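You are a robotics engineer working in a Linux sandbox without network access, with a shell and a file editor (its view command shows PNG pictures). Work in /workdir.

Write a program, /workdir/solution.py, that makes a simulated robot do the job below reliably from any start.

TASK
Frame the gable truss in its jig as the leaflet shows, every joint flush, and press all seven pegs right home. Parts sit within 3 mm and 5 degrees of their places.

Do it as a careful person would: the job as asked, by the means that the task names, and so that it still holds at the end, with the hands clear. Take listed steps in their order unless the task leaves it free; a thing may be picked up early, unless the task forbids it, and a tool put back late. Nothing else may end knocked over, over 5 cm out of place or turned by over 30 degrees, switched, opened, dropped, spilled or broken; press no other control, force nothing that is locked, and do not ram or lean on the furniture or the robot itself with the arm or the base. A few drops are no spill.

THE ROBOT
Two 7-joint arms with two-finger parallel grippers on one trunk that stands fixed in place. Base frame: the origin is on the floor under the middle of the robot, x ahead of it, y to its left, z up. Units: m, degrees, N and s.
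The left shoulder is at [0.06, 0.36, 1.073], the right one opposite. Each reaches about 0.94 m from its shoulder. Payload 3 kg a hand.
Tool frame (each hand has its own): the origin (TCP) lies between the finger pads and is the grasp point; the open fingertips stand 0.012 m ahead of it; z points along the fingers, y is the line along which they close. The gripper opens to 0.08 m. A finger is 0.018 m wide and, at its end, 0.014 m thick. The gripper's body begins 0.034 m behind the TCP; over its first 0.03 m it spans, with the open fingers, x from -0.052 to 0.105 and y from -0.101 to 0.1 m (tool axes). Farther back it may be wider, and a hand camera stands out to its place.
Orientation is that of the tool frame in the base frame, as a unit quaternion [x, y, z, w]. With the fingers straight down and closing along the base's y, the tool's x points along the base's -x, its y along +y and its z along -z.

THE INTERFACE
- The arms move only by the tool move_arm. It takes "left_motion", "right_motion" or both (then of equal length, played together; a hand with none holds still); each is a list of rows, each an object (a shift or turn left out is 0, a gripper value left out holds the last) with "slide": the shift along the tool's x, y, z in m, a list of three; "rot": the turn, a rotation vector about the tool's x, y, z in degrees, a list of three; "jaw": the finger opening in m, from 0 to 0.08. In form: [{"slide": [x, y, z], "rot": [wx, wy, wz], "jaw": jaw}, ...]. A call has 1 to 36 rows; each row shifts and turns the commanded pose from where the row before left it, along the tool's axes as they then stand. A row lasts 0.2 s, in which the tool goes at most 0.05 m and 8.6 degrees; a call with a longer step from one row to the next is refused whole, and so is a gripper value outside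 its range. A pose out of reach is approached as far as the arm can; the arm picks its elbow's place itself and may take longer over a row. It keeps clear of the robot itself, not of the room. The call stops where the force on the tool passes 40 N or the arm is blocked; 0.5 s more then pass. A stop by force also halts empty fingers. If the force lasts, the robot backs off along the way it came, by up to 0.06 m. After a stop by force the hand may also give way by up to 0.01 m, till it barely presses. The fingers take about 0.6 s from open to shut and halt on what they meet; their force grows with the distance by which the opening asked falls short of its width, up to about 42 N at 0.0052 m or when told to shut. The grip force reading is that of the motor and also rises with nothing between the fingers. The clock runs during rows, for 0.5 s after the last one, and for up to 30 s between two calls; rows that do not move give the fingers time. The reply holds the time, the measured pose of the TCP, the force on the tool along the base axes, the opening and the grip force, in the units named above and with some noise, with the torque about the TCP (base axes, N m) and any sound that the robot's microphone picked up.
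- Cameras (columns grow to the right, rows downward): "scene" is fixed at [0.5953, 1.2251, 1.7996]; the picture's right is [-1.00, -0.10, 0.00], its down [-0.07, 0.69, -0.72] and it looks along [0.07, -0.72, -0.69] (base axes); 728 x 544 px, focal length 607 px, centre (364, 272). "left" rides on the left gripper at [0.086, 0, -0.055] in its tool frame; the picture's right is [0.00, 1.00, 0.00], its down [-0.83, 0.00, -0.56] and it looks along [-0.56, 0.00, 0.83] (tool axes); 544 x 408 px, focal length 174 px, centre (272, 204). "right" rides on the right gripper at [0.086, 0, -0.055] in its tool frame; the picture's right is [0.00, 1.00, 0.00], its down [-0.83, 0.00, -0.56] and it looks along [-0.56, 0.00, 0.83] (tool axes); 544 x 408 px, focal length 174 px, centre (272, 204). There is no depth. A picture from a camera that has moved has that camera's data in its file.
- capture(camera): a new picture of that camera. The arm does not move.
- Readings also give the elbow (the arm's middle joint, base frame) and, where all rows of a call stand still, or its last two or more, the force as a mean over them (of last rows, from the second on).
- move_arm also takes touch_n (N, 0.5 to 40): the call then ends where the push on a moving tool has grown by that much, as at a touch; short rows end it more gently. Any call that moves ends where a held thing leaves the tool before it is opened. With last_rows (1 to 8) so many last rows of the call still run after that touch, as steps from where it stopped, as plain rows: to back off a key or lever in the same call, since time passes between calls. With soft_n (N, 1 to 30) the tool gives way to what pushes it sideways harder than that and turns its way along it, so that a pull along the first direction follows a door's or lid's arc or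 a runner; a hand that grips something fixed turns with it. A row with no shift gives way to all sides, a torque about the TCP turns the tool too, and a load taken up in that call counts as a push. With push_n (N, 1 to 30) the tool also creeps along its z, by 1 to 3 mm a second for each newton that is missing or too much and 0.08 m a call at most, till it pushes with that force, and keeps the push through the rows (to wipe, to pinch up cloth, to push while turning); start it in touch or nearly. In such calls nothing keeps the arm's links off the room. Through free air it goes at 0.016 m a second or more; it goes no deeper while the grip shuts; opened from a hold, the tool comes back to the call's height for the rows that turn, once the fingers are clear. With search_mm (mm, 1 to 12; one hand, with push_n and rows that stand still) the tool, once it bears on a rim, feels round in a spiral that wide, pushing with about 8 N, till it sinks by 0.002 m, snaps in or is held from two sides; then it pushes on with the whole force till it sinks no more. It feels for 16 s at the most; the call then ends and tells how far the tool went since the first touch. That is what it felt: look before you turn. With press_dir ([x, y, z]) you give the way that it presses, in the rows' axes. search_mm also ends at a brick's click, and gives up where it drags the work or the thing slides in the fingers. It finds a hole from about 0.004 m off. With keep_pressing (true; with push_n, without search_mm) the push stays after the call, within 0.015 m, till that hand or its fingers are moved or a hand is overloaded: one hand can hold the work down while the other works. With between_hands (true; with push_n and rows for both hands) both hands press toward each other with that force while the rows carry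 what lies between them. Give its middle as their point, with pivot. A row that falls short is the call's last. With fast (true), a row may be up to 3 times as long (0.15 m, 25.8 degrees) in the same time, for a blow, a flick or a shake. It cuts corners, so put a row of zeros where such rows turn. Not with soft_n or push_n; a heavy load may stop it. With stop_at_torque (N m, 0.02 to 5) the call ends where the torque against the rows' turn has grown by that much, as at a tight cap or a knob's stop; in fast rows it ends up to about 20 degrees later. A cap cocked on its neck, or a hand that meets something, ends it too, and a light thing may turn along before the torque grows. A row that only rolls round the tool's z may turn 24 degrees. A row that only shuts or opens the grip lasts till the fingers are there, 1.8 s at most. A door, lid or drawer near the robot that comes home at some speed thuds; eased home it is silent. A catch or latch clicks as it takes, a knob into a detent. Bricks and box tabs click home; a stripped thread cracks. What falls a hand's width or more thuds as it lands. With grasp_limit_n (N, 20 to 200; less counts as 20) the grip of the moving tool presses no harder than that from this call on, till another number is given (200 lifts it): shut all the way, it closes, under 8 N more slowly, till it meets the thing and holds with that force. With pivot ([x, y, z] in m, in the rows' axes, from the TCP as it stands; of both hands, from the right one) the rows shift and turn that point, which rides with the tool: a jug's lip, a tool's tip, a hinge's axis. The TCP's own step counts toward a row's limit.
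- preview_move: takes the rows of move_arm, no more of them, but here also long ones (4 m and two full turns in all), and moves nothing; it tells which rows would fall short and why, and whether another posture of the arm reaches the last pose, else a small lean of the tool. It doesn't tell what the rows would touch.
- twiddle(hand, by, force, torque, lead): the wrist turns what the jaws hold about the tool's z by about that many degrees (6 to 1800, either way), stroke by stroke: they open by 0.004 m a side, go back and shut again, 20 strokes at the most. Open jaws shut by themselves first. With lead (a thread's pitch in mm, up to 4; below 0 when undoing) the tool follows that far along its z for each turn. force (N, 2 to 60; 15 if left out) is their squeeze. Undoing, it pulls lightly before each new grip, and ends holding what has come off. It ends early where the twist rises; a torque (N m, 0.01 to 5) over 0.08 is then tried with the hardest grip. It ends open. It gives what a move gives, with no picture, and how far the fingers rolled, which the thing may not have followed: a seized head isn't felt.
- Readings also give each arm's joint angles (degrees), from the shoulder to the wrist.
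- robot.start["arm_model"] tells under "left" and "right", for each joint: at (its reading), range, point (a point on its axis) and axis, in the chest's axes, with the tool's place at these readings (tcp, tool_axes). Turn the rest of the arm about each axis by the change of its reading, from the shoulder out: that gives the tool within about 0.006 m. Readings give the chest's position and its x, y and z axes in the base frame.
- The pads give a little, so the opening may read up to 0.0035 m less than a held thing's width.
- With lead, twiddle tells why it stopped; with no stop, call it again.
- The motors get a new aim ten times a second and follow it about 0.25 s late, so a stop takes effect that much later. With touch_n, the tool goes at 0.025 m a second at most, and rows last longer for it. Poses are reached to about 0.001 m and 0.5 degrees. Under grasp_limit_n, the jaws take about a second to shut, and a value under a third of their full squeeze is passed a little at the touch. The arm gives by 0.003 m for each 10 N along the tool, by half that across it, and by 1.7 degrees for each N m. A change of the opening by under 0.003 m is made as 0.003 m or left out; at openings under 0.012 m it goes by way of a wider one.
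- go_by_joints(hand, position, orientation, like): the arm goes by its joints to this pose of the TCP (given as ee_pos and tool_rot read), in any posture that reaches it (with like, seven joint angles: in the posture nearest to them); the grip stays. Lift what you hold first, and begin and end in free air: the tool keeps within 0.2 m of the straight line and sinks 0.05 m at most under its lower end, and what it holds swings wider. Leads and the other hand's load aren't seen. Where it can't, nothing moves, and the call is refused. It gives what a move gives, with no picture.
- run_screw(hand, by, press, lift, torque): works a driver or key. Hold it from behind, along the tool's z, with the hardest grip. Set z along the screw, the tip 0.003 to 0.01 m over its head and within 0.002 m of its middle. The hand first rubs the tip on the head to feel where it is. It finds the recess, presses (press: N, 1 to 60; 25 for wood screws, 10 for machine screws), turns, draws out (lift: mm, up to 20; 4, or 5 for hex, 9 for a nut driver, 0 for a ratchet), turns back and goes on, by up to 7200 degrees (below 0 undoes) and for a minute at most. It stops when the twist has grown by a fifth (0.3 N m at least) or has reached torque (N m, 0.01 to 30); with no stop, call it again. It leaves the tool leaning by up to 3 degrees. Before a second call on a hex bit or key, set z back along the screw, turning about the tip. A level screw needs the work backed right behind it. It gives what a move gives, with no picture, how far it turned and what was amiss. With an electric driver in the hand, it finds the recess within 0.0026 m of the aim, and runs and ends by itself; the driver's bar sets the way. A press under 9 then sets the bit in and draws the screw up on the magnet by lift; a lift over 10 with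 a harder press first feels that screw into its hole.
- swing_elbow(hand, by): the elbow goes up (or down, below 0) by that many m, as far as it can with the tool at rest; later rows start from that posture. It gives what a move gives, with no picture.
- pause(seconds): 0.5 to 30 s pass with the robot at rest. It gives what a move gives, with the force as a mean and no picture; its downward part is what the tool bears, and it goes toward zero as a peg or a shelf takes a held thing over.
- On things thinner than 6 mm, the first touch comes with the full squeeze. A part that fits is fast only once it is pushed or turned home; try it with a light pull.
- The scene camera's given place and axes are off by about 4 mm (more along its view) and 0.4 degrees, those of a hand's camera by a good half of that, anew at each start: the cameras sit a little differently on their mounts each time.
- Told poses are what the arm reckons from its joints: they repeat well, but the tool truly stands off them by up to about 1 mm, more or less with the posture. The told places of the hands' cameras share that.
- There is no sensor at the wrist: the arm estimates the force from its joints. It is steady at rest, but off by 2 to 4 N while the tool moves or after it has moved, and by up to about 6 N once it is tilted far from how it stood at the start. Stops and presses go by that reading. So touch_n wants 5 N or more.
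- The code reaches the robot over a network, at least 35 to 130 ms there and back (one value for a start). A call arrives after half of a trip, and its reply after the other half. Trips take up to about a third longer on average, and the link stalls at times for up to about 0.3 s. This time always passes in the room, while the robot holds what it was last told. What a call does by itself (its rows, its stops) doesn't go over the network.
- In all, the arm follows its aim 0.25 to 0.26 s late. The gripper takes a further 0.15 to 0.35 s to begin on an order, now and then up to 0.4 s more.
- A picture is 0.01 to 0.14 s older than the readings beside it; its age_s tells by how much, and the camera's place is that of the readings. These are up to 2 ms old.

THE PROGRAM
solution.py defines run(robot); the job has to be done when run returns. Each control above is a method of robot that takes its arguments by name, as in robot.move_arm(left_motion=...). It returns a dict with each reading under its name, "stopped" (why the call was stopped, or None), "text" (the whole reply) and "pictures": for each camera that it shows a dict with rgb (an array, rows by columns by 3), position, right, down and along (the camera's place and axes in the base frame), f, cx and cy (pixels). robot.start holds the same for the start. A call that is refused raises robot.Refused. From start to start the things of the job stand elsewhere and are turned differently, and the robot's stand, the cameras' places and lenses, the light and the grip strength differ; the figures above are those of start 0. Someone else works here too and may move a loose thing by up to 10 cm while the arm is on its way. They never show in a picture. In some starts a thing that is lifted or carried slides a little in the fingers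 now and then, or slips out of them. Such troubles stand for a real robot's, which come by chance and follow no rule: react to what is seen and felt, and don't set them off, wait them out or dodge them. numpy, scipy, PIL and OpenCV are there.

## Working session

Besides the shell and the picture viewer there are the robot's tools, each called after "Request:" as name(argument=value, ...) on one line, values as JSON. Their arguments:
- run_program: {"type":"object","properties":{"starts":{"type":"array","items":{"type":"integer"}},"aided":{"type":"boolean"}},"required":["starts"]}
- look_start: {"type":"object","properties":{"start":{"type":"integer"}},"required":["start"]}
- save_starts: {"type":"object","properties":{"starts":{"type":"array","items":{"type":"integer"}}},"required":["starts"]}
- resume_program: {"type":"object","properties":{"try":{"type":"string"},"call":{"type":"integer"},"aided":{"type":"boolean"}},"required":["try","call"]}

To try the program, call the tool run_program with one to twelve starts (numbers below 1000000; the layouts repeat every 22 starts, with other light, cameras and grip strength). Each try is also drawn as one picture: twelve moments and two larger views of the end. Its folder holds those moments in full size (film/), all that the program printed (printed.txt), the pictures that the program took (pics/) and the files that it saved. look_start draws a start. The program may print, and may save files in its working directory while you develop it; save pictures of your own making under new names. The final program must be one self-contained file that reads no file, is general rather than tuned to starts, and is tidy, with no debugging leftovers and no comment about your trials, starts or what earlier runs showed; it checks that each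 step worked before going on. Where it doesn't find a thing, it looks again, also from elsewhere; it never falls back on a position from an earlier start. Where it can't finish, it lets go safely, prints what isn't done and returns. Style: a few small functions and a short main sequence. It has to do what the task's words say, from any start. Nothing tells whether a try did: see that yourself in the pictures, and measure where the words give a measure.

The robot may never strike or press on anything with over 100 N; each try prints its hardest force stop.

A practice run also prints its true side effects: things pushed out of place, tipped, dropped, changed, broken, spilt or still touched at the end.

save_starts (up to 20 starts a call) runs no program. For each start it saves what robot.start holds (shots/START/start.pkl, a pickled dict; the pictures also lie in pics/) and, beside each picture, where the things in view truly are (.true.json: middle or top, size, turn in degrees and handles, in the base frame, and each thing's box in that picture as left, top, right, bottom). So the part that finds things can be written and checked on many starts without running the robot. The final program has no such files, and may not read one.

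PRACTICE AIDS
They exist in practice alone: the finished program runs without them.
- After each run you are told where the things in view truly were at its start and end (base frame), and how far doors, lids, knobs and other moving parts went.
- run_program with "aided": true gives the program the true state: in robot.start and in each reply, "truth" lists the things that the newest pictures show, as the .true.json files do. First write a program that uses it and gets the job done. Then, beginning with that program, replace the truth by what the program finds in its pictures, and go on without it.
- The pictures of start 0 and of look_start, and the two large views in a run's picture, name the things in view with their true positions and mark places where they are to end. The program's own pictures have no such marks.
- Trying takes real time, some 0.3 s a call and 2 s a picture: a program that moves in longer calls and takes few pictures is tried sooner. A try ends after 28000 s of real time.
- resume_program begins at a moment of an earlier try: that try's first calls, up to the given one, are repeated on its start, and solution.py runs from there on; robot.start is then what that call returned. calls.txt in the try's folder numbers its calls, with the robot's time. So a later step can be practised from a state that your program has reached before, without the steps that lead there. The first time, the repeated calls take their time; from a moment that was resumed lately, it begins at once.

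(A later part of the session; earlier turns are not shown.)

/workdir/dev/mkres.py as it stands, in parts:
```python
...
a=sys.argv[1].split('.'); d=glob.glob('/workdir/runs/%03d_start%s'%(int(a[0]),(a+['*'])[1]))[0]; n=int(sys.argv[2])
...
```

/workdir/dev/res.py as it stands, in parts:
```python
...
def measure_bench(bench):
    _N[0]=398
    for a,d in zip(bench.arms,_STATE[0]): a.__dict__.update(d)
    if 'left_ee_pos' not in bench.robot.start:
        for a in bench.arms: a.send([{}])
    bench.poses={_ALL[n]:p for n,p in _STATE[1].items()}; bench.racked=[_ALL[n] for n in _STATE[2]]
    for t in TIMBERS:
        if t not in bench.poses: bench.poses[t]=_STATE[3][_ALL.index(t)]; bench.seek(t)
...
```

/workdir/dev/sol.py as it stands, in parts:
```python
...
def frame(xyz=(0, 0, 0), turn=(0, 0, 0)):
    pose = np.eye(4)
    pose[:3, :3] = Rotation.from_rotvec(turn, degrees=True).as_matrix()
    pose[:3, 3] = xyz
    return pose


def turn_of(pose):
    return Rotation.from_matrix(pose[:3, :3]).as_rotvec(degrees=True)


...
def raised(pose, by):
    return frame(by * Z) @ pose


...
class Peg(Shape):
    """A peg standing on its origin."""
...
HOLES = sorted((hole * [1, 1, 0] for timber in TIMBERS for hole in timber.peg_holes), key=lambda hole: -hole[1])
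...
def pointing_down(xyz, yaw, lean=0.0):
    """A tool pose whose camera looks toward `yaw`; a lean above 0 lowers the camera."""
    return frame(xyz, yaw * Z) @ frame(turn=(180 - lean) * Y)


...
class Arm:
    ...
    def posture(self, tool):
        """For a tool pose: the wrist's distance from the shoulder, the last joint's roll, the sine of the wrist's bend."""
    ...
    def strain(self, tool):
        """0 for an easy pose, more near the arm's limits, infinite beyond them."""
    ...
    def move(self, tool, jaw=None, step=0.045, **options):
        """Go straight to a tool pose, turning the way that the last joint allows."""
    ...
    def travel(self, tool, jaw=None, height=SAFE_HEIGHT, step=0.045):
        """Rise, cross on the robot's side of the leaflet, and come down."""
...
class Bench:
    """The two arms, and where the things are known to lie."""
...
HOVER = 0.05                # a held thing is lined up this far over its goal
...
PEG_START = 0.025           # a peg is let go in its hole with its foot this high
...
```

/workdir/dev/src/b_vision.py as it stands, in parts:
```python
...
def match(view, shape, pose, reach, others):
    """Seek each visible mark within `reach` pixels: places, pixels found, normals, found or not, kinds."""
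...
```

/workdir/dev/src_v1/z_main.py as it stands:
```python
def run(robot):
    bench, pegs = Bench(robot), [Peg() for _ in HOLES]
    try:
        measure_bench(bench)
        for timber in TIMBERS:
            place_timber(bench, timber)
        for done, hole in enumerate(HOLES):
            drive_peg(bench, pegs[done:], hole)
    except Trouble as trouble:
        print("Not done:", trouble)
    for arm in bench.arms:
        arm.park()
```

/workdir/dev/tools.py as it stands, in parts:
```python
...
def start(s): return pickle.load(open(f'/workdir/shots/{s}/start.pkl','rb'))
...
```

```bash
cd /workdir/dev; cat src/e_pegs.py; 
```

```text
# ---------------------------------------------------------------- carrying

CARRY_HEIGHT = 0.064        # a carried thing's underside passes over the truss and the pegs
HOVER = 0.05                # a held thing is lined up this far over its goal
CHANCE = np.random.default_rng(0)
PEG_START = 0.025           # a peg is let go in its hole with its foot this high


def grip_width(thing, grip):
    return thing.height if abs(grip[2, 1]) > 0.9 else thing.width


def finger_room(bench, thing, pose, grip):
    """How much wider than the thing the fingers can open there; 0 if the hand does not fit."""
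    askew = thing in TIMBERS and abs(turn_of(inv(bench.poses[thing]) @ thing.squared(bench.poses[thing]))).max() > 8
    return next((gap for gap in (0.016 + 0.014 * askew, 0.016, 0.006)
                 if not bench.clashes(apply(pose @ grip, hand_points(grip_width(thing, grip) + gap)), thing)), 0)


def offset(thing, pose, goal=HOME):
    """How far a thing's worst point is from the goal: sideways, and in height."""
    gaps = apply(pose, thing.core) - apply(goal, thing.core)
    return norm(gaps[:, :2], axis=1).max(), abs(gaps[:, 2]).max()


def slipped(timber, grip, seen):
    """The grip after what has plainly slid or tipped; the rest is known better than a view so close shows it."""
    shift, pitch = (seen - grip)[:3, 3], turn_of(inv(grip) @ seen)[1]
    along = shift @ timber.axis
    shift -= (shift @ grip[:3, 1]) * grip[:3, 1] + along * (abs(along) < 0.003) * timber.axis
    return frame(shift) @ grip @ frame(turn=pitch * (abs(pitch) > 2) * Y)


class Carry:
    """One hand takes a thing in one grip (the tool's pose in the thing's frame) and lifts or slides it to a goal."""

    def __init__(self, bench, thing, arm, grip, goal, lifted):
        self.bench, self.thing, self.arm, self.grip, self.goal, self.lifted = bench, thing, arm, grip, goal, lifted
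        self.width = grip_width(thing, grip)
        self.disturbed = False  # whether the thing has come down on something, or fallen onto the board

    def run(self):
        """Do the carry, then see where the thing really is."""
        if self.grasp():
            self.bench.racked = [peg for peg in self.bench.racked if peg is not self.thing]
            self.lift_and_lower() if self.lifted else self.slide()
            self.bench.poses[self.thing] = self.arm.tool @ inv(self.grip)
        if not self.let_go():
            self.bench.seek(self.thing)
            self.disturbed |= floor_under(apply(self.bench.poses[self.thing], self.thing.core)).max() == 0

    def grasp(self):
        bench, thing, arm = self.bench, self.thing, self.bench.use(self.arm)
        pose = thing.squared(bench.poses[thing])
        tool, gap = pose @ self.grip, finger_room(bench, thing, pose, self.grip)
        arm.travel(raised(tool, max(0.03, 0.076 - tool[2, 3])), min(self.width + gap, OPEN))
        if not bench.refit(thing, [bench.look(arm)], (6, 6, 1.5, 1, 1, 3 if thing in TIMBERS else 0.01), 11):
            return False
        tool = thing.squared(bench.poses[thing]) @ self.grip
        arm.move(raised(tool, max(0.027, 0.055 - tool[2, 3])))
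        arm.move(tool, step=0.004, touch_n=10)
        if (arm.tool - tool)[2, 3] > 0.003 or not arm.close_on(self.width):
            return False
        self.grip = self.grip @ frame((inv(tool) @ arm.tool)[:3, 3] * [1, 0, 1])
        return True

    def measure(self):
        """See how the thing sits in the fingers and, for a peg over a hole, just where that is."""
        bench, thing, arm = self.bench, self.thing, self.arm
        bench.poses[thing] = arm.tool @ inv(self.grip)
        view = bench.look(arm)
        (fast, fast_share), (slid, slid_share) = (
            fit(thing, arm.tool @ inv(self.grip), [view], (along, 1, down, 0.7, 5, 1 if thing in TIMBERS else 0.01),
                reach, bench.others(thing)) for along, down, reach in ((1, 0.05, 7), (6, 4, 16)))
        if max(fast_share, slid_share) > 0.55:
            seen = inv(slid if slid_share > fast_share + 0.08 else fast) @ arm.tool
            self.grip = slipped(thing, self.grip, seen) if thing in TIMBERS else seen
        if thing in PEGS and self.goal[2, 2] > 0.9:
            hole, share = fit(PEG_HOLE, raised(self.goal, -PEG_START), [view], (3, 3, 0.01, 0.01, 0.01, 0.01), 5)
            if share > 0.6:
                self.goal = raised(hole, PEG_START)

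    def slide(self):
        tool = self.goal @ self.grip
        self.arm.move(raised(tool, (self.arm.tool - tool)[2, 3]), step=0.012)

    def lift_and_lower(self):
        """Carry the thing over its goal and ease it down, trying a little to each side where it catches."""
        arm, tool = self.arm, self.goal @ self.grip
        hang = tool[2, 3] - apply(self.goal, np.vstack(self.thing.prisms))[:, 2].min()
        arm.move(raised(arm.tool, 0.025), step=0.008)
        arm.travel(raised(tool, HOVER), height=CARRY_HEIGHT + hang, step=0.025)
        for aside in 0.0012 * np.array([0 * X, 0 * X, -X, X, Y, -Y]):
            for _ in range(3):
                if not arm.holds(self.width):
                    return
                arm.move(raised(tool, HOVER), step=0.01)
                before = self.grip
                self.measure()
                tool = frame(frame(turn=bearing(tool[:, 0]) * Z)[:3, :3] @ aside) @ self.goal @ self.grip
                if max(offset(self.thing, inv(self.grip), inv(before))) < 0.006:
                    break
            arm.move(raised(tool, HOVER - 0.005), step=0.005)
            arm.move(raised(tool, -0.005), step=0.003, touch_n=10)
            if (arm.tool - tool)[2, 3] < 0.004:
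                return
            self.disturbed = True

    def let_go(self):
        arm, held = self.arm, self.arm.holds(self.width)
        arm.set_jaw(min(max(arm.jaw, self.width + 0.006, arm.width + 0.006 * (arm.jaw == 0)), OPEN))
        arm.move(raised(arm.tool, max(0.03, 0.105 - arm.tool[2, 3])), step=0.012)
        return held and self.bench.refit(self.thing, [self.bench.look(arm)], (2, 2, 5, 1, 1, 1), 11)


# ---------------------------------------------------------------- planning

def timber_grips(timber, pose, lifted):
    """Ways to hold a timber that lies like this, as (cost, grip). To slide it, any hold will do."""
    rolls = round(timber.roll(pose))
    lying, (width, height) = timber.lying(rolls), timber.section(rolls)
    leeway, cants = (0.045, [0]) if lifted else (0.2, [0, -8, 8])
    spots = [(shift, 0, height - 0.01) for shift in (timber.solid if rolls else timber.shifts) if abs(shift) <= leeway]
    spots += [] if rolls or 0 in timber.shifts else [(0, 0, timber.centre[2, 3])]
    grips = [(5 * (spot[0] / leeway) ** 2 + abs(lean) / 10 + abs(cant) + 200 * rise,
              inv(lying) @ pointing_down(spot + rise * Z, flip, lean) @ frame(turn=cant * X))
             for spot, rise, flip, lean, cant in itertools.product(spots, (0, 0.006), (0, 180), range(-24, 31, 6), cants)]
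    return [(cost, grip) for cost, grip in grips if not timber.holds(apply(grip, hand_points(width + 0.016))).any()]


def peg_grips(upright):
    """Ways to hold a peg, as (cost, grip): by its top to set it upright, else across or by both ends."""
    if upright:
        return ([(abs(lean) / 10, Peg.centre @ pointing_down((0, 0, 0), 0, lean)) for lean in range(-30, 43, 6)]
                + [(5, Peg.centre @ pointing_down((-0.0105, 0, -0.003), 0, lean)) for lean in (36, 45)])
    middle = frame(PEG_LENGTH / 2 * Z, -90 * Y)
    return ([(abs(x) * 50 + abs(lean) / 20, middle @ pointing_down((x, 0, 0.0075 + abs(lean) / 8000), 0, lean))
             for x in (0, -0.012, 0.012, -0.024, 0.024) for lean in (0, -20, 20)]
            + [(2 + abs(y) * 200, middle @ pointing_down((0, y, 0.0075), 90)) for y in (0, -0.006, 0.006)])


def alike(thing, pose):
    """The poses that cannot be told from this one: a peg may be turned about its axis, and end for end."""
    if thing not in PEGS:
        return [thing.squared(pose)]
    axis = pose[:3, 2]
    level = frame(pose[:3, 3], bearing(axis) * Z) @ frame(turn=np.degrees(np.arctan2(norm(axis[:2]), axis[2])) * Y)
    return [level @ flip @ frame(turn=spin * Z)
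            for flip in (HOME, frame(PEG_LENGTH * Z, 180 * X)) for spin in range(0, 360, 15)]


def stance(bench, thing, arm, grip, pose):
    """The easiest way for an arm to hold a thing there in this grip, as (strain, the thing's pose)."""
    ways = [(max(arm.strain(p @ grip), arm.strain(raised(p @ grip, 0.07))) + 5 * abs((p @ grip)[2, 1]), p)
            for p in alike(thing, pose) if (p @ grip)[2, 2] < -0.55]
    return next((way for way in sorted(ways, key=lambda w: w[0])
                 if way[0] < np.inf and finger_room(bench, thing, way[1], grip)), (np.inf, None))


def has_room(bench, thing, pose, margin):
    """Whether the thing would be clear of the others there."""
    points = apply(pose, thing.table[::3, :3] / 1000)
    around = lattice((-margin, 0, margin), (-margin, margin), points[:, 2].min() + np.array([0.005, 0.025]))
    return not bench.clashes(np.vstack(points * [1, 1, 0] + around[:, None]), thing)


def lies_free(bench, thing, pose, margin):
    """Whether the thing would lie on one level there, on the bench and clear of the others."""
    points = apply(pose, thing.table[:, :3] / 1000)
    return np.ptp(floor_under(points)) == 0 and points[:, 0].min() > BENCH_FRONT and has_room(bench, thing, pose, margin)


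def resting_places(bench, thing):
    """Free places on and round the board where a thing can wait for another grip."""
    spots = [((0.17, y, 0), yaw) for y in (-0.28, -0.2, 0.2, 0.28) for yaw in range(0, 360, 30)]
    rolls = round(thing.roll(bench.poses[thing])) if thing in TIMBERS else 0
    if thing in TIMBERS:
        spots += [((x, y, z), yaw) for x, z in ((-0.14, BENCH), (0.13, 0)) for y in (-0.3, -0.2, 0, 0.2) for yaw in (90, -90)]
        spots += [((0.08, y, BENCH), yaw) for y in (-0.5, -0.42, 0.42, 0.5) for yaw in (0, 180)]
    poses = [frame(spot, yaw * Z) @ thing.lying(rolls) for spot, yaw in spots]
    yield from (pose for pose in poses if lies_free(bench, thing, pose, 0.01))


def sliding_places(bench, timber):
    """Places nearer the robot to which a timber can be slid in a straight line."""
    start = bench.poses[timber]
    for yaw in range(90, 271, 15):
        way = [frame(frame(turn=yaw * Z)[:3, 0] * d) @ start for d in np.arange(0.02, 0.21, 0.02)]
        yield from list(itertools.takewhile(lambda pose: lies_free(bench, timber, pose, 0.005), way))[1::2]


def plan_carry(bench, thing, stages, variety=0.0):
    """The next carry toward a thing's place, or None.

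    Each stage is (goals, grips, whether it is lifted). The first one ends in the place itself; each later one
    is needed only where those before it are out of reach, and ends where one of them can begin.
    `variety` blurs the costs, so that a grip that keeps failing gives way to another.
    """
    def best_from(pose):
        best = (np.inf, None, None)
        for cost, carry in sorted(carries, key=lambda c: c[0]):
            if cost < best[0]:
                strain, start = stance(bench, thing, carry.arm, carry.grip, pose)
                best = min(best, (cost + strain, carry, start), key=lambda c: c[0])
        return best

    carries = []
    for number, (places, grips, lifted) in enumerate(stages):
        goals = sorted(((4 + 1.5 * best_from(pose)[0] if number else 0, pose) for pose in places), key=lambda g: g[0])
        for arm, (cost, grip) in itertools.product(bench.arms, grips):
            ends = ((onward, *stance(bench, thing, arm, grip, goal)) for onward, goal in goals if onward < np.inf)
            for onward, strain, goal in itertools.islice((end for end in ends if end[1] < np.inf), 3):
                carries.append((cost + onward + strain + variety * CHANCE.random(), Carry(bench, thing, arm, grip, goal, lifted)))
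        cost, carry, start = best_from(bench.poses[thing])
        if cost < 5 + 5 * number:
            break
    if carry and thing in PEGS:
        bench.poses[thing] = start
    return carry
```

```bash
cd /workdir/dev; cat src/z_main.py; cat dbg.py; cat build.sh
```

```text
# ---------------------------------------------------------------- the job

TRIES = 14                  # carries allowed for one part


def unplaced(bench):
    return [timber for timber in TIMBERS
            if timber not in bench.poses or np.greater(offset(timber, bench.poses[timber]), (0.003, 0.004)).any()]


def topmost(bench, timber):
    """The timber itself, or the later one that has to come off it first."""
    lifted = raised(bench.poses[timber], 0.03)
    return next((topmost(bench, later) for later in TIMBERS[TIMBERS.index(timber) + 1:]
                 if overlap(timber, lifted, [(later, bench.poses[later])]) > 0.01), timber)


def stage(bench, timber, goals, lifted=True):
    return goals, timber_grips(timber, bench.poses[timber], lifted), lifted


def plan_aside(bench, thing):
    """A carry that lays aside a timber which lies on a thing or keeps the hands from it."""
    def gap(timber, pose):
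        return cdist(apply(pose, timber.core), apply(bench.poses[thing], thing.core)).min()

    movable = unplaced(bench) + ([topmost(bench, thing)] if thing in TIMBERS else [])
    for timber, pose in sorted(bench.others(thing), key=lambda other: gap(*other)):
        if timber in movable and timber is topmost(bench, timber) and gap(timber, pose) < 0.1:
            places = (place for place in resting_places(bench, timber) if gap(timber, place) > 0.1)
            carry = plan_carry(bench, timber, [stage(bench, timber, places)])
            if carry:
                return carry
    raise Trouble("no hand can take the %s where it lies" % thing.name)


def plan_timber(bench, timber, goals, variety):
    stages = [stage(bench, timber, goals), stage(bench, timber, resting_places(bench, timber)),
              stage(bench, timber, sliding_places(bench, timber), lifted=False)]
    free = timber is topmost(bench, timber)
    return free and plan_carry(bench, timber, stages, variety) or plan_aside(bench, timber)


def brink_places(bench, timber):
    """Places on the board's front edge from which a fallen timber would roll down toward its underside."""
    rolls = round(timber.roll(bench.poses[timber]))
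    way = np.sign(rolls)
    for y in np.arange(-0.3, 0.31, 0.05):
        place, landed = (frame((BOARD_FRONT + x, y, z), 90 * way * Z) @ timber.lying(turns)
                         for x, z, turns in ((0.007, 0, rolls), (-0.045, BENCH, rolls - way)))
        if has_room(bench, timber, place, 0.012) and has_room(bench, timber, landed, 0.012):
            yield place


def tip_over(bench, timber, arm):
    """Push a timber off the board's front edge with the shut fingertips."""
    rolls = round(timber.roll(bench.poses[timber]))
    width, height = timber.section(rolls)
    y = apply(bench.poses[timber] @ inv(timber.lying(rolls)), timber.solid[0] * X)[1]
    start = pointing_down((BOARD_FRONT + width / 2 + 0.024, y, height + 0.004), 0)
    bench.use(arm).travel(raised(start, 0.04), 0)
    if not arm.move(start, step=0.004, touch_n=12):
        arm.nudge(-(width / 2 + 0.04) * X, touch_n=12)
    arm.move(raised(arm.tool, 0.06), step=0.012)
    bench.seek(timber)


def advance(bench, timber, variety):
    """One step toward a timber's place. One that has fallen over is first rolled back, a quarter turn at a time."""
    fallen = round(timber.roll(bench.poses[timber]))
    goals = list(brink_places(bench, timber)) if fallen else [HOME]
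    carry = plan_timber(bench, timber, goals, variety)
    carry.run()
    if fallen and any(max(offset(timber, bench.poses[timber], goal)) < 0.006 for goal in goals):
        tip_over(bench, timber, carry.arm)
    elif carry.disturbed or not unplaced(bench):
        bench.inspect()


def true_up(bench):
    """Slide a timber that lies a little off right onto its lines, unless a later one already holds it there."""
    for timber in TIMBERS[:4]:
        sideways, height = offset(timber, bench.poses[timber])
        if 0.0014 < sideways < 0.012 and height < 0.004 and topmost(bench, timber) in unplaced(bench) + [timber]:
            carry = plan_carry(bench, timber, [stage(bench, timber, [HOME], lifted=False)])
            if carry:
                carry.run()


def frame_truss(bench):
    """Lay the timbers in the leaflet's order; one that is pushed out of its place is freed and laid again."""
    tries = Counter()
    while unplaced(bench):
        timber = unplaced(bench)[0]
        tries[timber] += 1
        if tries[timber] > TRIES:
            raise Trouble("the %s would not go into its place" % timber.name)
        advance(bench, timber, max(0, tries[timber] - 2))
        true_up(bench)


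def stands_in(pose, hole):
    ends = apply(pose, [0 * Z, PEG_LENGTH * Z]) - hole
    return norm(ends[:, :2], axis=1).max() < 0.008 and ends[:, 2].min() < 0.031


def press_peg(bench, carry, hole):
    """Push a peg that stands in its hole with the shut fingertips. Returns whether it went right home."""
    arm, tool = bench.use(carry.arm), carry.goal @ carry.grip
    tool[:3, 3] = hole + PEG_LENGTH * Z - 0.013 * tool[:3, 2]
    arm.snaps = 0
    for _ in range(3):
        arm.travel(raised(tool, 0.035), 0)
        arm.move(raised(tool, 0.008), step=0.003, touch_n=8)
        arm.press(33)
        home = -0.006 < (arm.tool - tool)[2, 3] < (0.007 if arm.snaps else 0.002)
        arm.move(raised(tool, 0.035), step=0.02)
        if home:
            return True
    return False


def drive_peg(bench, peg, hole):
    """Stand a peg in its hole, if need be by way of the last hole, which both hands reach, and press it home."""
    for tries in range(TRIES):
        stages = [([frame(hole + PEG_START * Z)], peg_grips(True), True),
                  ([frame(HOLES[-1] + PEG_START * Z)], peg_grips(True), True),
                  (resting_places(bench, peg), peg_grips(False), True)]
        (plan_carry(bench, peg, stages, max(0, tries - 1)) or plan_aside(bench, peg)).run()
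        if stands_in(bench.poses[peg], hole):
            carry = plan_carry(bench, peg, stages[:1])
            if carry and press_peg(bench, carry, hole):
                bench.poses[peg] = frame(hole)
                return
            bench.seek(peg)
    raise Trouble("a peg would not go home")


def run(robot):
    bench, driven = Bench(robot), 0
    try:
        measure_bench(bench)
        frame_truss(bench)
        for peg, hole in zip(PEGS, HOLES):
            drive_peg(bench, peg, hole)
            driven += 1
    except (Trouble, robot.Refused) as trouble:
        left = [timber.name for timber in unplaced(bench)] + ["%d of the pegs" % (len(PEGS) - driven)]
        print("Stopped: %s. Not in place: %s." % (trouble, ", ".join(left)))
    for arm in bench.arms:
        with contextlib.suppress(robot.Refused):
            arm.set_down()
            arm.park()
import pickle as _pk, sys as _sys, time as _time
np.set_printoptions(precision=1, suppress=True, linewidth=200)
_LOG=open('log.txt','w'); _N=[0]; _FITS=[]; _VIEWS={}
def _log(*a): print(*a,file=_LOG,flush=True)
def _ps(T,C=HOME): return '%s %s'%((T@C)[:3,3]*1000,np.array2string(turn_of(T),precision=2))
class _Robot:
    def __init__(s,r): s.r=r; s.start=r.start; s.Refused=r.Refused
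    def __getattr__(s,n):
        def call(**k):
            out=getattr(s.r,n)(**k); _N[0]+=1
            if n=='capture': out['pictures'][k['camera']]['id']=_N[0]
            if 'truth' in out: _Robot.truth=out['truth']
            return out
        return call
_vi=View.__init__
def _vinit(s,picture,base=HOME,mount=HOME,jaw=None):
    _vi(s,picture,base,mount,jaw); s.id=picture.get('id',-len(_VIEWS)-1); _VIEWS[s.id]=({k:v for k,v in picture.items() if k!='rgb'},jaw)
View.__init__=_vinit
_fit=fit
def fit(shape,guess,views,slack,reach,others=()):
    p,sh=_fit(shape,guess,views,slack,reach,others); who=_sys._getframe(1).f_code.co_name
    nm=lambda s:'hole' if s is PEG_HOLE else getattr(s,'name',type(s).__name__)
    if not (who if who[0]!='<' else _sys._getframe(2).f_code.co_name).startswith(('<','find','best_fit','restock')):
        _FITS.append((nm(shape),guess,[(v.id,v.pose) for v in views],slack,reach,[(nm(o),q) for o,q in others],p))
        d=inv(guess@shape.centre)@p@shape.centre
        if who!='look' or sh<.6: _log('   fit#%d'%(len(_FITS)-1),who,nm(shape),[v.id for v in views],'%.2f'%sh,'d',_ps(d),'' if shape is JIG else 'at %s %s'%(((p@shape.centre)-shape.centre)[:3,3]*1000,np.array2string(turn_of(p),precision=2)))
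    return p,sh
def _who():
    f=_sys._getframe(2)
    while f.f_code.co_name in ('move','nudge','set_jaw'): f=f.f_back
    return f.f_code.co_name
_send=Arm.send
_KEYS=('time','left_','right_','chest','left joints','right joints')
def _asend(s,rows,**o):
    r=_send(s,rows,**o); e=(s.told()-s.aim)[:3,3]*1000
    extra=[l for l in s.reading['text'].split('\n') if not l.startswith(_KEYS)]
    _log(_N[0],s.side[0],_who(),s.tool[:3,3]*1000,'w%.1f'%(s.width*1000),'F',s.reading[s.side+'_wrist_force'],{k:v for k,v in o.items() if k!='press_dir'} or '',('LAG %s %s'%(e,s.reading[s.side+'_joint angles'])) if norm(e)>2.5 else '',(r or '').replace('the force on the tool ','').split(';')[0].split('(the')[0].replace('stopped in','STOP'),[x for x in extra if not (r and r in x) and 'stops so far' not in x] or '')
    _snap(Bench.me)
    return r
Arm.send=_asend
def _trace(name,show):
    f=globals().get(name)
    if f is None: return
    def g(*a,**k):
        out=f(*a,**k); _log('>>',name,show(a,out)); _snap(Bench.me); return out
    globals()[name]=g
def _gs(t,g):
    g=inv(t.centre)@g; return '%s lean %d y%+d'%(g[:3,3]*1000,round(-np.degrees(np.arcsin(np.clip(g[2,0],-1,1)))),round(g[1,1]))
_trace('search',lambda a,o:(a[0].name,[v.id for v in a[1]],round(float(o[1]),2),o[0] is not None and _ps(o[0],a[0].centre)))
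_trace('plan_carry',lambda a,o:o and (a[1].name,o.arm.side,_gs(a[1],o.grip),_ps(o.goal),o.lifted))
_trace('frame_truss',lambda a,o:str(np.array([offset(t,a[0].poses[t]) for t in TIMBERS]).ravel()*1000))
_trace('press_peg',lambda a,o:(a[2]*1000,o))
_trace('tip_over',lambda a,o:(a[1].name,a[2].side))
_rs=Bench.restock
def _restock(s,v): _rs(s,v); _log('>> restock',[round(float(_fit(PEGS[0],s.poses[RACK]@frame(x),v,(1,1,.5,1,1,.01),3,[(RACK,s.poses[RACK])])[1]),2) for x in RACK.slots])
Bench.restock=_restock
_ALL=TIMBERS+PEGS+[RACK]
_SNAP={}
def _snap(b):
    _SNAP[_N[0]]=([{k:getattr(a,k) for k in ('base','mount','shift','twist','aim','jaw','balance')} for a in b.arms],{_ALL.index(t):p for t,p in b.poses.items()},[_ALL.index(t) for t in b.racked])
_bi=Bench.__init__
def _binit(s,r): _bi(s,r); Bench.me=s
Bench.__init__=_binit
_run=run
def run(robot):
    t=_time.time()
    try: _run(_Robot(robot))
    finally:
        _pk.dump((_FITS,_VIEWS,[(a.base,a.mount,a.balance) for a in Bench.me.arms],_SNAP),open('fits.pkl','wb')); print('real s',int(_time.time()-t))
#!/bin/bash
# build.sh [dev file ...]: joins src/*.py into sol.py; solution.py = sol.py + dev files
cd /workdir/dev; python3 - "$@" <<'P'
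import glob,sys
s='\n\n'.join(open(f).read() for f in sorted(glob.glob('src/*.py')))
open('sol.py','w').write(s)
open('../solution.py','w').write(s+''.join('\n\n'+open(f).read() for f in sys.argv[1:]))
P
```

```bash
cd /workdir/dev; python3 sl.py 22.15 345 366 f | cut -c1-260; echo; python3 sl.py 22.21 355 378 f| cut -c1-260; cat sl.py; ls /workdir; ls /workdir/tries 2>/dev/null | tail -12
```

```text
345 l press [185.5 -14.4 75] w0.0 F [0.1 0.2 2.1]
346 l press [185.6 -14.6 73.5] w0.0 F [-0.3 -0.5 4.3]
347 l press [185.7 -14.4 72.7] w0.0 F [0.2 0.2 8.0]
348 l press [186.3 -14.8 71.9] w0.0 F [0.4 1.0 11.8] L[0.6 -0.1 4.4]
349 l press [185.3 -14.5 67.6] w0.0 F [0.5 -1.1 9.4] L[-0.5 0.1 3.1] [heard: snap]
350 l press [185.7 -14.6 67.6] w0.0 F [-1.4 -0.4 14.5] L[-0.3 0.1 6.1]
351 l press_peg [183.3 -14.4 99.3] w0.0 F [-0.8 1.5 -1.4]
>> press_peg (array([184.1 -14.5 0]) True)
>> plan_carry (peg right [0 0 0] lean 30 y+1 [118.1 -102.5 25] [0 0 15] True)
352 l travel [-162.7 291 240.6] w79.6 F [-0.4 -1.6 -1.6]
353 r travel [10.4 -543.3 94.3] w79.9 F [1.1 0.5 0.1]
354 r travel [11.2 -543.2 76.1] w27.7 F [0.3 1.7 1.3]
fit#170 peg [355] 1.00 d [-1.6 -1.2 -3.3] [-0.02 -0.02 -0] at [12 -544.9 -7.4] [0.4 -0.05 86.74]
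356 r grasp [11.8 -545.6 69.9] w27.7 F [0.0 2.5 0.4]
357 r grasp [11.6 -544.5 42.1] w27.7 F [0.2 2.2 0.3]
358 r close_on [12 -545.2 42.1] w11.2 F [0.4 2.2 0.3]
359 r lower [11.9 -545 66.5] w11.2 F [0.1 1.5 1.1]
360 r travel [12 -544.8 113.2] w11.2 F [0.2 1.4 0.8]
361 r travel [97.4 -185.2 122] w11.0 F [0.0 1.6 -0.2] out of reach
362 r lower [97.1 -184.7 122.3] w11.0 F [0.1 1.4 0.2] out of reach
fit#172 peg [363] 0.76 d [0.3 -0.1 0] [-0.08 -6.3 -0] at [97.6 -183.9 72.7] [1.55 -6.13 28.43]
fit#173 peg [363] 1.00 d [1.9 -0.1 2] [-0.04 -0.48 -0] at [99 -183.1 74.7] [0.15 -0.42 28.46]
fit#174 measure hole [363] 0.83 d [0.9 -0.2 -0] [0 0 0] at [119.1 -102.4 -0] [0 0 15]
364 r lower [97.1 -184 122.3] w11.0 F [0.6 1.6 -1.0] out of reach
365 r lower [96.2 -183.2 121.1] w11.0 F [0.6 1.4 -0.9] out of reach
366 r lower [96.1 -183.2 121.1] w11.0 F [0.5 1.4 -0.8] out of reach
fit#176 peg [367] 1.00 d [0 -0.1 0] [0.06 0.01 -0] at [98.4 -182.2 73.7] [0.42 -0.83 27.49]
fit#177 peg [367] 1.00 d [0 -0.1 0] [0.07 0.03 -0] at [98.4 -182.2 73.7] [0.43 -0.81 27.49]
fit#178 measure hole [367] 0.83 d [0.2 0.2 -0] [0 0 0] at [119.2 -102.2 -0] [0 0 15]

355 l press [183.7 -14.2 67.1] w9.9 F [-0.4 1.7 1.0] STOP passed its limit at 40 N [heard: snap]
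356 l press [184.2 -14.2 67.2] w0.0 F [-3.4 1.0 8.8] L[0.5 -0.4 3.1]
357 l press [184.5 -13.4 67.4] w0.0 F [-4.0 1.9 12.6] L[1.2 0.2 6.3]
358 l press [184.4 -13.3 67.2] w0.0 F [-2.7 2.1 14.8] L[1.5 -0.1 9.1]
359 l press [184.4 -13.3 67.2] w0.0 F [-4.6 2.2 18.3] L[1.8 -0.5 12.1]
360 l press_peg [184.3 -14.6 103] w0.0 F [1.2 -2.1 -0.6]
>> press_peg (array([184.1 -14.5 0]) True)
>> plan_carry (peg right [0 0 0] lean 30 y+1 [118.1 -102.5 25] [0 0 45] True)
361 l travel [-162.7 290.6 240.1] w79.6 F [0.2 -1.8 -1.1]
362 r travel [52.6 -527.7 92.2] w79.8 F [-0.2 0.7 1.1]
363 r travel [51.9 -525.6 75.8] w28.1 F [0.6 1.1 -0.6]
fit#170 peg [364] 0.87 d [-4.2 0.4 -1.8] [-0.11 0.02 -0] at [51.5 -529.8 -6.9] [0.08 0.1 85.83]
365 r grasp [51.8 -529.3 70.4] w28.1 F [-0.7 1.1 -0.2]
366 r grasp [51.8 -530.2 43.3] w28.1 F [1.4 -0.3 2.4]
367 r close_on [51.8 -530.3 43.3] w10.9 F [1.5 -0.3 2.4]
368 r lower [51.8 -530.2 68.5] w10.9 F [0.3 -1.9 -0.2]
369 r travel [52.1 -529.7 114.6] w10.9 F [-0.4 -1.6 -0.7]
370 r travel [105.1 -185 119] w10.9 F [-0.5 -1.8 -0.8] out of reach
371 r lower [105.4 -185 119.6] w10.9 F [-0.1 -1.7 -0.2] out of reach
fit#172 peg [372] 0.84 d [0.3 0 0] [0.07 -6.19 0] at [105.5 -184.2 69.5] [2.29 -5.33 52.28]
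fit#173 peg [372] 0.94 d [0.5 0.1 1.8] [0.01 -1.99 0] at [105.7 -183.9 71.4] [0.32 -1.46 52.3]
fit#174 measure hole [372] 1.00 d [-2 -2.7 -0] [0 0 0] at [118.6 -105.9 -0] [0 0 45]
373 r lower [105.1 -184.7 119.8] w10.9 F [-1.1 -2.1 -0.8] out of reach
374 r lower [103.9 -182.9 115.4] w10.9 F [-0.9 -0.5 -0.7] out of reach
375 r lower [103.9 -182.9 115.5] w10.9 F [-1.0 -0.4 -0.7] out of reach
fit#176 peg [376] 0.96 d [0 0 -0] [-0.01 -0.12 0] at [104.7 -182.1 67] [0.33 -1.59 51.3]
fit#177 peg [376] 0.96 d [-0.2 0 -0] [-0.01 -0.29 0] at [104.6 -182.2 67] [0.41 -1.76 51.3]
fit#178 measure hole [376] 1.00 d [-0.6 -0.9 -0] [0 0 0] at [118.8 -106.9 -0] [0 0 45]
377 r lower [103.6 -181.9 116.3] w10.9 F [-1.0 -1.0 -1.2] out of reach
378 r lower [103.4 -181.7 113.5] w10.9 F [-1.3 -2.4 -1.2] out of reach
# sl.py RUN from to: short log
import sys,glob,re
r=sys.argv[1].split('.'); d=glob.glob('/workdir/runs/%03d_start%s'%(int(r[0]),(r+['*'])[1]))[0]; a,b=map(int,sys.argv[2:4]); call=0; full=len(sys.argv)>4
for l in open(d+'/log.txt'):
    n=re.match(r'\d+',l)
    if n: call=int(n[0])
    if not a<=call<=b or 'look Jig' in l: continue
    if n and not full and not re.search('touch_n|STOP|heard',l): continue
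    l=re.sub(r'LAG (\[.*?\]) \[.*?\]',r'L\1',l); l=re.sub(r"<genexpr> |\((left|right) hand\): |changed by as much as was asked|{'touch_n': \d+}|'|refit |lift_and_|row \d+",'',l)
    l=re.sub(r' +',' ',l).replace('[ ','[').replace(' ]',']').replace('[0. 0. 0.] [0. 0. 0.]','H').replace('. ',' ').replace('.]',']').replace('-0 ','0 ').replace(',','')
    l=re.sub(r'(left|right|king|tie) (strut|rafter|post|beam)',lambda m:(m[1][0]+m[2][0]).upper(),l)
    if 'fit#' in l and not full: l=re.sub(r'(d \[.*?\]) \[.*?\]',r'\1',l)
    print(l.strip()[:170])
dev
pics
runs
shots
solution.py
start0
```

```bash
cd /workdir/dev; ls /workdir/runs/022_start15 | head; sed -n '359,363p' /workdir/runs/022_start15/calls.txt | cut -c1-400; cat t16.py; cat mkres.py; cat res.py | cut -c1-200 | head -20; cat ex5.py
```

```text
calls.txt
film
film.png
fits.pkl
log.txt
pics
printed.txt
solution.py
359 749.7 s move_arm
360 751.0 s move_arm
361 755.8 s move_arm
362 756.8 s move_arm
363 756.8 s capture
# planner on all layouts with true poses
from t6 import *
import sys
def gs(t,g):
    g=inv(t.centre)@g; return '%+d/%+d%s'%(round(g[0,3]*1000),round(-np.degrees(np.arcsin(np.clip(g[2,0],-1,1)))),'^'*bool(g[2,3]>0.0055 and t.name!='tie beam'))
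def mk2(s):
    b,J,th=mk(s)
    if 'peg block' in th:
        d=th['peg block']; b.poses[RACK]=inv(J)@frame((*d['centre'][:2],.74),d['yaw']*Z)
        sh=apply(b.arms[1].base,b.arms[1].shoulder)
        b.poses.update(zip(PEGS,sorted((b.poses[RACK]@frame(x) for x in RACK.slots),key=lambda p:norm(p[:3,3]-sh))[1:]))
    return b,J,th
import sol
def fake_run(c):
    out.append('%s%s%s%s'%(''.join(w[0] for w in c.thing.name.split()).upper()*(c.thing in TIMBERS)+c.arm.side[0],gs(c.thing,c.grip),'S'*(not c.lifted),''))
    c.bench.poses[c.thing]=c.goal; return True
Carry.run=fake_run
def fake_press(b,c,h):
    out.append('P%s%s|'%(c.arm.side[0],gs(c.thing,c.grip))); return True
sol.press_peg=fake_press
def fake_tip(b,t,arm):
    out.append('TIP'+arm.side[0]); e=frame((BOARD_FRONT-.02,0,0)); b.poses[t]=t.levelled(e@frame(turn=-90*Y)@inv(e)@b.poses[t])
sol.tip_over=fake_tip
if __name__=='__main__':
  for s in map(int,sys.argv[1:]):
    b,J,th=mk2(s); out=[]; t0=time.time(); tm=0
    b.inspect=lambda:0
    try: frame_truss(b)
    except Trouble as e: out.append('FAIL')
    if RACK in b.poses:
      for p,h in zip(PEGS,HOLES):
        t1=time.time()
        try: drive_peg(b,p,h)
        except Trouble as e: out.append('FAIL|'); b.poses[p]=frame(h)
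        tm=max(tm,time.time()-t1)
    print(s,' '.join(out).replace('+0/+0',''),round(time.time()-t0,1),round(tm,1),flush=True)
# mkres.py run call : writes res.py that restores the program's state at that call
import sys,pickle,glob,base64
a=sys.argv[1].split('.'); d=glob.glob('/workdir/runs/%03d_start%s'%(int(a[0]),(a+['*'])[1]))[0]; n=int(sys.argv[2])
S=pickle.load(open(d+'/fits.pkl','rb'))[3]; k=max(i for i in S if i<=n); print(d,k); last={}
for i in sorted(S):
    if i<=n: last.update(S[i][1])
open('res.py','w').write(f'''import base64 as _b64
_STATE=_pk.loads(_b64.b64decode({base64.b64encode(pickle.dumps(S[k]+(last,)))!r}))
def measure_bench(bench):
    _N[0]={n}
    for a,d in zip(bench.arms,_STATE[0]): a.__dict__.update(d)
    if 'left_ee_pos' not in bench.robot.start:
        for a in bench.arms: a.send([{{}}])
    bench.poses={{_ALL[n]:p for n,p in _STATE[1].items()}}; bench.racked=[_ALL[n] for n in _STATE[2]]
    for t in TIMBERS:
        if t not in bench.poses: bench.poses[t]=_STATE[3][_ALL.index(t)]; bench.seek(t)
_dp=drive_peg
def drive_peg(b,p,h):
    if p not in b.poses: b.seek(p)
    if norm(b.poses[p]-frame(h))>1e-6: _dp(b,p,h)
''')
import base64 as _b64
_STATE=_pk.loads(_b64.b64decode(b'gASVyxAAAAAAAAAoXZQofZQojARiYXNllIwWbnVtcHkuX2NvcmUubXVsdGlhcnJheZSMDF9yZWNvbnN0cnVjdJSTlIwFbnVtcHmUjAduZGFycmF5lJOUSwCFlEMBYpSHlFKUKEsBSwRLBIaUaAaMBWR0eXBllJOUjAJmOJ
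def measure_bench(bench):
    _N[0]=398
    for a,d in zip(bench.arms,_STATE[0]): a.__dict__.update(d)
    if 'left_ee_pos' not in bench.robot.start:
        for a in bench.arms: a.send([{}])
    bench.poses={_ALL[n]:p for n,p in _STATE[1].items()}; bench.racked=[_ALL[n] for n in _STATE[2]]
    for t in TIMBERS:
        if t not in bench.poses: bench.poses[t]=_STATE[3][_ALL.index(t)]; bench.seek(t)
_dp=drive_peg
def drive_peg(b,p,h):
    if p not in b.poses: b.seek(p)
    if norm(b.poses[p]-frame(h))>1e-6: _dp(b,p,h)
def _run(robot):
    b=Bench(robot); measure_bench(b); t=TIMBERS[4]
    for i in range(2):
        if round(t.roll(b.poses[t])): advance(b,t,0)
    print(t.roll(b.poses[t]),_ps(b.poses[t],t.centre))
```

```bash
cd /workdir/dev; grep -l "out of reach" /workdir/runs/*/log.txt; for f in $(grep -l "out of reach" /workdir/runs/*/log.txt); do echo $f; grep -m2 "out of reach" $f | cut -c1-250; done; python3 - <<'P'
import pickle
s=pickle.load(open('/workdir/shots/15/start.pkl','rb'))
import pprint; pprint.pprint(s['arm_model']['right'],width=200,compact=True); print(s['chest position'])
P
```

```text
/workdir/runs/016_start7/log.txt
/workdir/runs/017_start10/log.txt
/workdir/runs/022_start15/log.txt
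/workdir/runs/022_start21/log.txt
/workdir/runs/016_start7/log.txt
268 r <genexpr> [  62.8 -175.4   59.4] w37.8 F [0.6, -0.7, 0.1] {'touch_n': 10}   ['right hand out of reach, approached as far as the arm can: row 10 (row 10: the arm is stretched; short by 0.004 m and 0.0 degrees)']
270 r <genexpr> [  64.2 -175.8   42.3] w37.8 F [-4.2, -2.8, 1.1] {'touch_n': 10}  STOP row 11 (right hand): changed by as much as was asked ['right hand out of reach, approached as far as the arm can: row 11 (row 11: the arm is stretched; short by 0.
/workdir/runs/017_start10/log.txt
294 l <genexpr> [ 168.4 -194.9   87.9] w48.1 F [0.8, -0.5, 1.1]    ['left hand out of reach, approached as far as the arm can: row 1 (row 1: the arm is stretched; short by 0.012 m and 0.0 degrees)']
296 l <genexpr> [ 169.6 -193.3   80.6] w48.1 F [0.2, -0.2, 1.3]    ['left hand out of reach, approached as far as the arm can: row 1 (row 1: the arm is stretched; short by 0.009 m and 0.0 degrees)']
/workdir/runs/022_start15/log.txt
361 r travel [  97.4 -185.2  122. ] w11.0 F [0.0, 1.6, -0.2]   out of reach 
362 r lift_and_lower [  97.1 -184.7  122.3] w11.0 F [0.1, 1.4, 0.2]   out of reach 
/workdir/runs/022_start21/log.txt
370 r travel [ 105.1 -185.   119. ] w10.9 F [-0.5, -1.8, -0.8]   out of reach 
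371 r lift_and_lower [ 105.4 -185.   119.6] w10.9 F [-0.1, -1.7, -0.2]   out of reach 
{'at': [6.06, -17.79, 7.66, 149.99, 3.16, 47.72, 11.24],
 'axis': [[0.0, 0.0, 1.0], [-0.1055, 0.9944, 0.0], [-0.3038, -0.0322, 0.9522], [-0.2307, 0.9722, -0.0407], [0.7254, 0.144, -0.6731], [-0.1947, 0.9809, 0.0], [-0.0004, -0.0001, -1.0]],
 'point': [[0.06, -0.36, 0.0], [0.06, -0.36, 0.0], [-0.036, -0.3702, 0.3009], [0.0403, -0.351, 0.3259], [0.3723, -0.2805, 0.1283], [0.3723, -0.2805, 0.1283], [0.4586, -0.2634, 0.0213]],
 'range': [[-164.0, 164.0], [-99.0, 99.0], [-164.0, 164.0], [6.0, 174.0], [-164.0, 164.0], [-33.0, 179.0], [-209.0, 119.0]],
 'slides': [False, False, False, False, False, False, False],
 'tcp': [0.4585, -0.2634, -0.0787],
 'tool_axes': [[-1.0, 0.0002, 0.0004], [0.0002, 1.0, -0.0001], [-0.0004, -0.0001, -1.0]]}
[0.0001, -0.0, 1.073]
```

```bash
cd /workdir/dev; python3 mkres.py 22.15 360; cat > ex6.py <<'P'
def _run(robot):
    b=Bench(robot); measure_bench(b); a=b.arms[1]
    print(a.reading['right_joint angles'],a.reading['right_elbow'],a.posture(a.tool))
    grip=Peg.centre@pointing_down((0,0,0),0,30); tool=raised(frame(HOLES[5]+PEG_START*Z,15*Z)@grip,HOVER)
    print('goal',a.posture(tool),a.strain(tool), inv(a.base)@tool*1000)
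    a.travel(tool,height=0.114,step=0.025)
    print(a.reading['text']); print(a.posture(a.tool))
    a.move(tool); print(a.reading['text'])
    d=inv(a.tool)@tool
    print(robot.preview_move(right_motion=[{'slide':d[:3,3].tolist(),'rot':turn_of(d).tolist()}])['text'])
P
./build.sh dbg.py res.py ex6.py
```

```text
/workdir/runs/022_start15 360
```

Request:
resume_program(try="022_start15", call=360)

```text
start 15: the program ran to its end; ended at 757 s after 3 calls; force stops 0; side effects: truss peg3 is still touched; picture: runs/023_start15/film.png
truly, at the start (base frame, m): tie beam middle [0.511, 0.262, 0.759], turned -90.0 degrees; king post middle [0.708, 0.828, 0.759], turned -141.0 degrees; left strut middle [0.495, 0.819, 0.759], turned 110.0 degrees; right strut middle [0.503, -0.333, 0.759], turned -90.0 degrees; left rafter middle [0.78, 0.659, 0.759], turned -2.0 degrees; right rafter middle [0.797, -0.214, 0.759], turned 2.0 degrees; oak peg middle [0.572, -0.283, 0.775], turned -97.0 degrees; oak peg middle [0.614, -0.289, 0.775], turned -97.0 degrees; oak peg middle [0.657, -0.294, 0.775], turned -97.0 degrees; oak peg middle [0.699, -0.3, 0.775], turned -97.0 degrees; oak peg middle [0.566, -0.325, 0.775], turned -97.0 degrees; oak peg middle [0.609, -0.331, 0.775], turned -97.0 degrees; oak peg middle [0.651, -0.336, 0.775], turned -97.0 degrees; peg block middle [0.633, -0.312, 0.754], turned -97.0 degrees
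truly, at the end (base frame, m): tie beam middle [0.644, 0.25, 0.771], turned -90.0 degrees; king post middle [0.731, 0.249, 0.771], turned 0.0 degrees; left strut middle [0.729, 0.308, 0.771], turned -127.0 degrees; right strut middle [0.729, 0.191, 0.771], turned -53.0 degrees; left rafter middle [0.717, 0.413, 0.771], turned -53.0 degrees; right rafter middle [0.717, 0.087, 0.771], turned -127.0 degrees; oak peg middle [0.762, 0.353, 0.78], turned -21.0 degrees; oak peg middle [0.644, 0.25, 0.779], turned -148.0 degrees; oak peg middle [0.743, 0.065, 0.855], turned -156.0 degrees; oak peg middle [0.699, -0.3, 0.775], turned -97.0 degrees; oak peg middle [0.644, 0.51, 0.78], turned -124.0 degrees; oak peg middle [0.828, 0.264, 0.78], turned -35.0 degrees; oak peg middle [0.828, 0.235, 0.78], turned -62.0 degrees; truss leaflet middle [1.078, 0.247, 0.873], turned -99.0 degrees; peg block middle [0.633, -0.313, 0.754], turned -97.0 degrees
2451, -0.627, 1.1101] (np.float64(0.5056249404605793), np.float64(91.62950205683518), np.float64(0.5881512114973323))
goal (np.float64(0.6947344581321647), np.float64(-26.913013776426908), np.float64(0.5447640188753999)) 0.24537041956879235 [[-836.7 -261.2  481.4  761.9]
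 [-227.3  965.3  128.6  147.9]
 [-498.3   -1.8 -867.   877.9]
 [   0.     0.     0.  1000. ]]
time: 755.8
left_ee_pos: [0.4816, 0.5402, 0.9927]
left_tool_rot: [-0.2, 0.98, 0.0, 0.001]
left_wrist_force: [-0.5, -0.1, -1.3]
left_moment: [0.01, 0.12, -0.1]
left_width: 0.0796
left_grasp_force: 0.1
left_joint angles: [-29.2, -9.2, 6.0, 141.6, 1.3, 47.4, -1.0]
left_elbow: [0.0909, 0.3671, 1.3982]
right_ee_pos: [0.7424, 0.0663, 0.8746]
right_tool_rot: [-0.238, 0.936, 0.062, 0.251]
right_wrist_force: [-0.1, 1.7, -0.5]
right_moment: [-0.01, 0.11, -0.16]
right_width: 0.011
right_grasp_force: 26.6
right_joint angles: [163.7, -96.2, -90.4, 80.2, -114.9, 64.7, 39.9]
right_elbow: [0.3849, -0.3691, 1.0382]
right hand out of reach, approached as far as the arm can: row 21 (row 21: joint 1 at its end (1 is at the shoulder); short by 0.015 m and 2.0 degrees)
right joints allow a turn about the tool's z of: [80.0, -250.0]
chest position: [0.0001, 0.0001, 1.073]
chest axes: [[1.0, -0.0001, 0.0], [0.0001, 1.0, -0.0001], [0.0, 0.0001, 1.0]]
(np.float64(0.6274855089156607), np.float64(-4.671651242868137), np.float64(0.27420242290755426))
time: 756.6
left_ee_pos: [0.4814, 0.5403, 0.9928]
left_tool_rot: [-0.2, 0.98, 0.0, 0.001]
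left_wrist_force: [-0.6, -0.1, -1.3]
left_moment: [0.0, 0.12, -0.09]
left_width: 0.0796
left_grasp_force: 0.0
left_joint angles: [-29.2, -9.2, 6.0, 141.7, 1.3, 47.4, -1.0]
left_elbow: [0.0909, 0.3671, 1.3982]
right_ee_pos: [0.7427, 0.0659, 0.8751]
right_tool_rot: [-0.238, 0.936, 0.063, 0.25]
right_wrist_force: [-0.7, 2.2, 0.4]
right_moment: [-0.09, 0.06, -0.2]
right_width: 0.011
right_grasp_force: 25.9
right_joint angles: [163.7, -96.1, -90.3, 80.1, -114.7, 64.8, 39.8]
right_elbow: [0.385, -0.369, 1.039]
right hand out of reach, approached as far as the arm can: row 1 (row 1: joint 1 at its end (1 is at the shoulder); short by 0.009 m and 1.0 degrees)
right joints allow a turn about the tool's z of: [80.0, -250.0]
chest position: [0.0001, -0.0, 1.073]
chest axes: [[1.0, 0.0, 0.0], [0.0, 1.0, 0.0], [0.0, 0.0, 1.0]]
right hand would fall short: row 1 (row 1: joint 1 at its end (1 is at the shoulder); short by 0.085 m and 14.0 degrees; another posture of the arm reaches the last pose)
real s 7
```

```bash
cd /workdir/dev; head -1 /workdir/runs/023_start15/printed.txt; python3 - <<'P'
import glob,re
for f in sorted(glob.glob('/workdir/runs/02[2]_*/log.txt')+glob.glob('/workdir/runs/017_*/log.txt')):
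    out={'l':[], 'r':[]}
    for l in open(f):
        m=re.match(r'(\d+) ([lr]) .*LAG \[.*?\] (\[.*?\])',l)
        if m:
            q=eval(m[3]); o=out[m[2]]
            if not o or abs(o[-1][1]-q[2])>12: o.append((int(m[1]),round(q[2]),round(q[1])))
    print(f.split('/')[3],out)
P
```

```text
[110.3, -80.4, -101.6, 113.4, -60.1, 56.0, -55.2] [0.2451, -0.627, 1.1101] (np.float64(0.5056249404605793), np.float64(91.62950205683518), np.float64(0.5881512114973323))
017_start0 {'l': [(90, -9, 57), (218, 4, 35), (335, 20, 42)], 'r': [(169, 10, 64), (433, -19, 43)]}
017_start1 {'l': [(195, -8, 29)], 'r': [(362, -11, 38)]}
017_start10 {'l': [(72, -9, 46), (131, 10, 52), (252, -9, 61), (288, 30, 75)], 'r': []}
017_start11 {'l': [(289, 14, 68)], 'r': []}
017_start12 {'l': [(102, -14, 47), (199, 26, 51), (240, -7, 46), (299, 10, 47), (380, -8, 46), (415, 15, 46), (620, -6, 47), (679, 33, 50), (685, 9, 46)], 'r': []}
017_start18 {'l': [(155, 25, 68), (250, -1, 35), (350, 12, 58)], 'r': [(410, 12, 52)]}
017_start5 {'l': [(92, -4, 46)], 'r': []}
017_start6 {'l': [(108, -10, 57), (481, 15, 32), (499, -7, 56)], 'r': []}
017_start8 {'l': [(96, -4, 51), (142, 11, 51), (166, -13, 61), (301, 0, 60)], 'r': []}
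017_start9 {'l': [(100, -14, 46), (126, 6, 47)], 'r': [(517, 7, 46)]}
022_start13 {'l': [(69, -9, 56), (243, 9, 57), (355, 26, 67)], 'r': [(416, -36, 49)]}
022_start14 {'l': [(87, -16, 48), (250, -4, 44), (427, 12, 48)], 'r': [(163, -4, 62)]}
022_start15 {'l': [(209, 3, 31)], 'r': [(105, 7, 30), (175, -7, 66)]}
022_start16 {'l': [(79, -7, 50), (292, 7, 30), (377, 20, 59), (501, 32, 53)], 'r': []}
022_start17 {'l': [(90, -10, 46), (109, 20, 66), (202, 3, 31), (288, 16, 31)], 'r': [(370, -118, -66)]}
022_start20 {'l': [(69, 25, 62), (358, -10, 32), (392, 5, 45)], 'r': [(595, 1, 46)]}
022_start21 {'l': [(96, -11, 46), (113, 8, 49), (196, 22, 34)], 'r': [(162, 0, 73)]}
022_start6 {'l': [(104, -17, 58), (244, -5, 35)], 'r': [(196, 16, 66)]}
022_start8 {'l': [(71, -11, 52), (89, 9, 48)], 'r': [(170, -4, 57)]}
```

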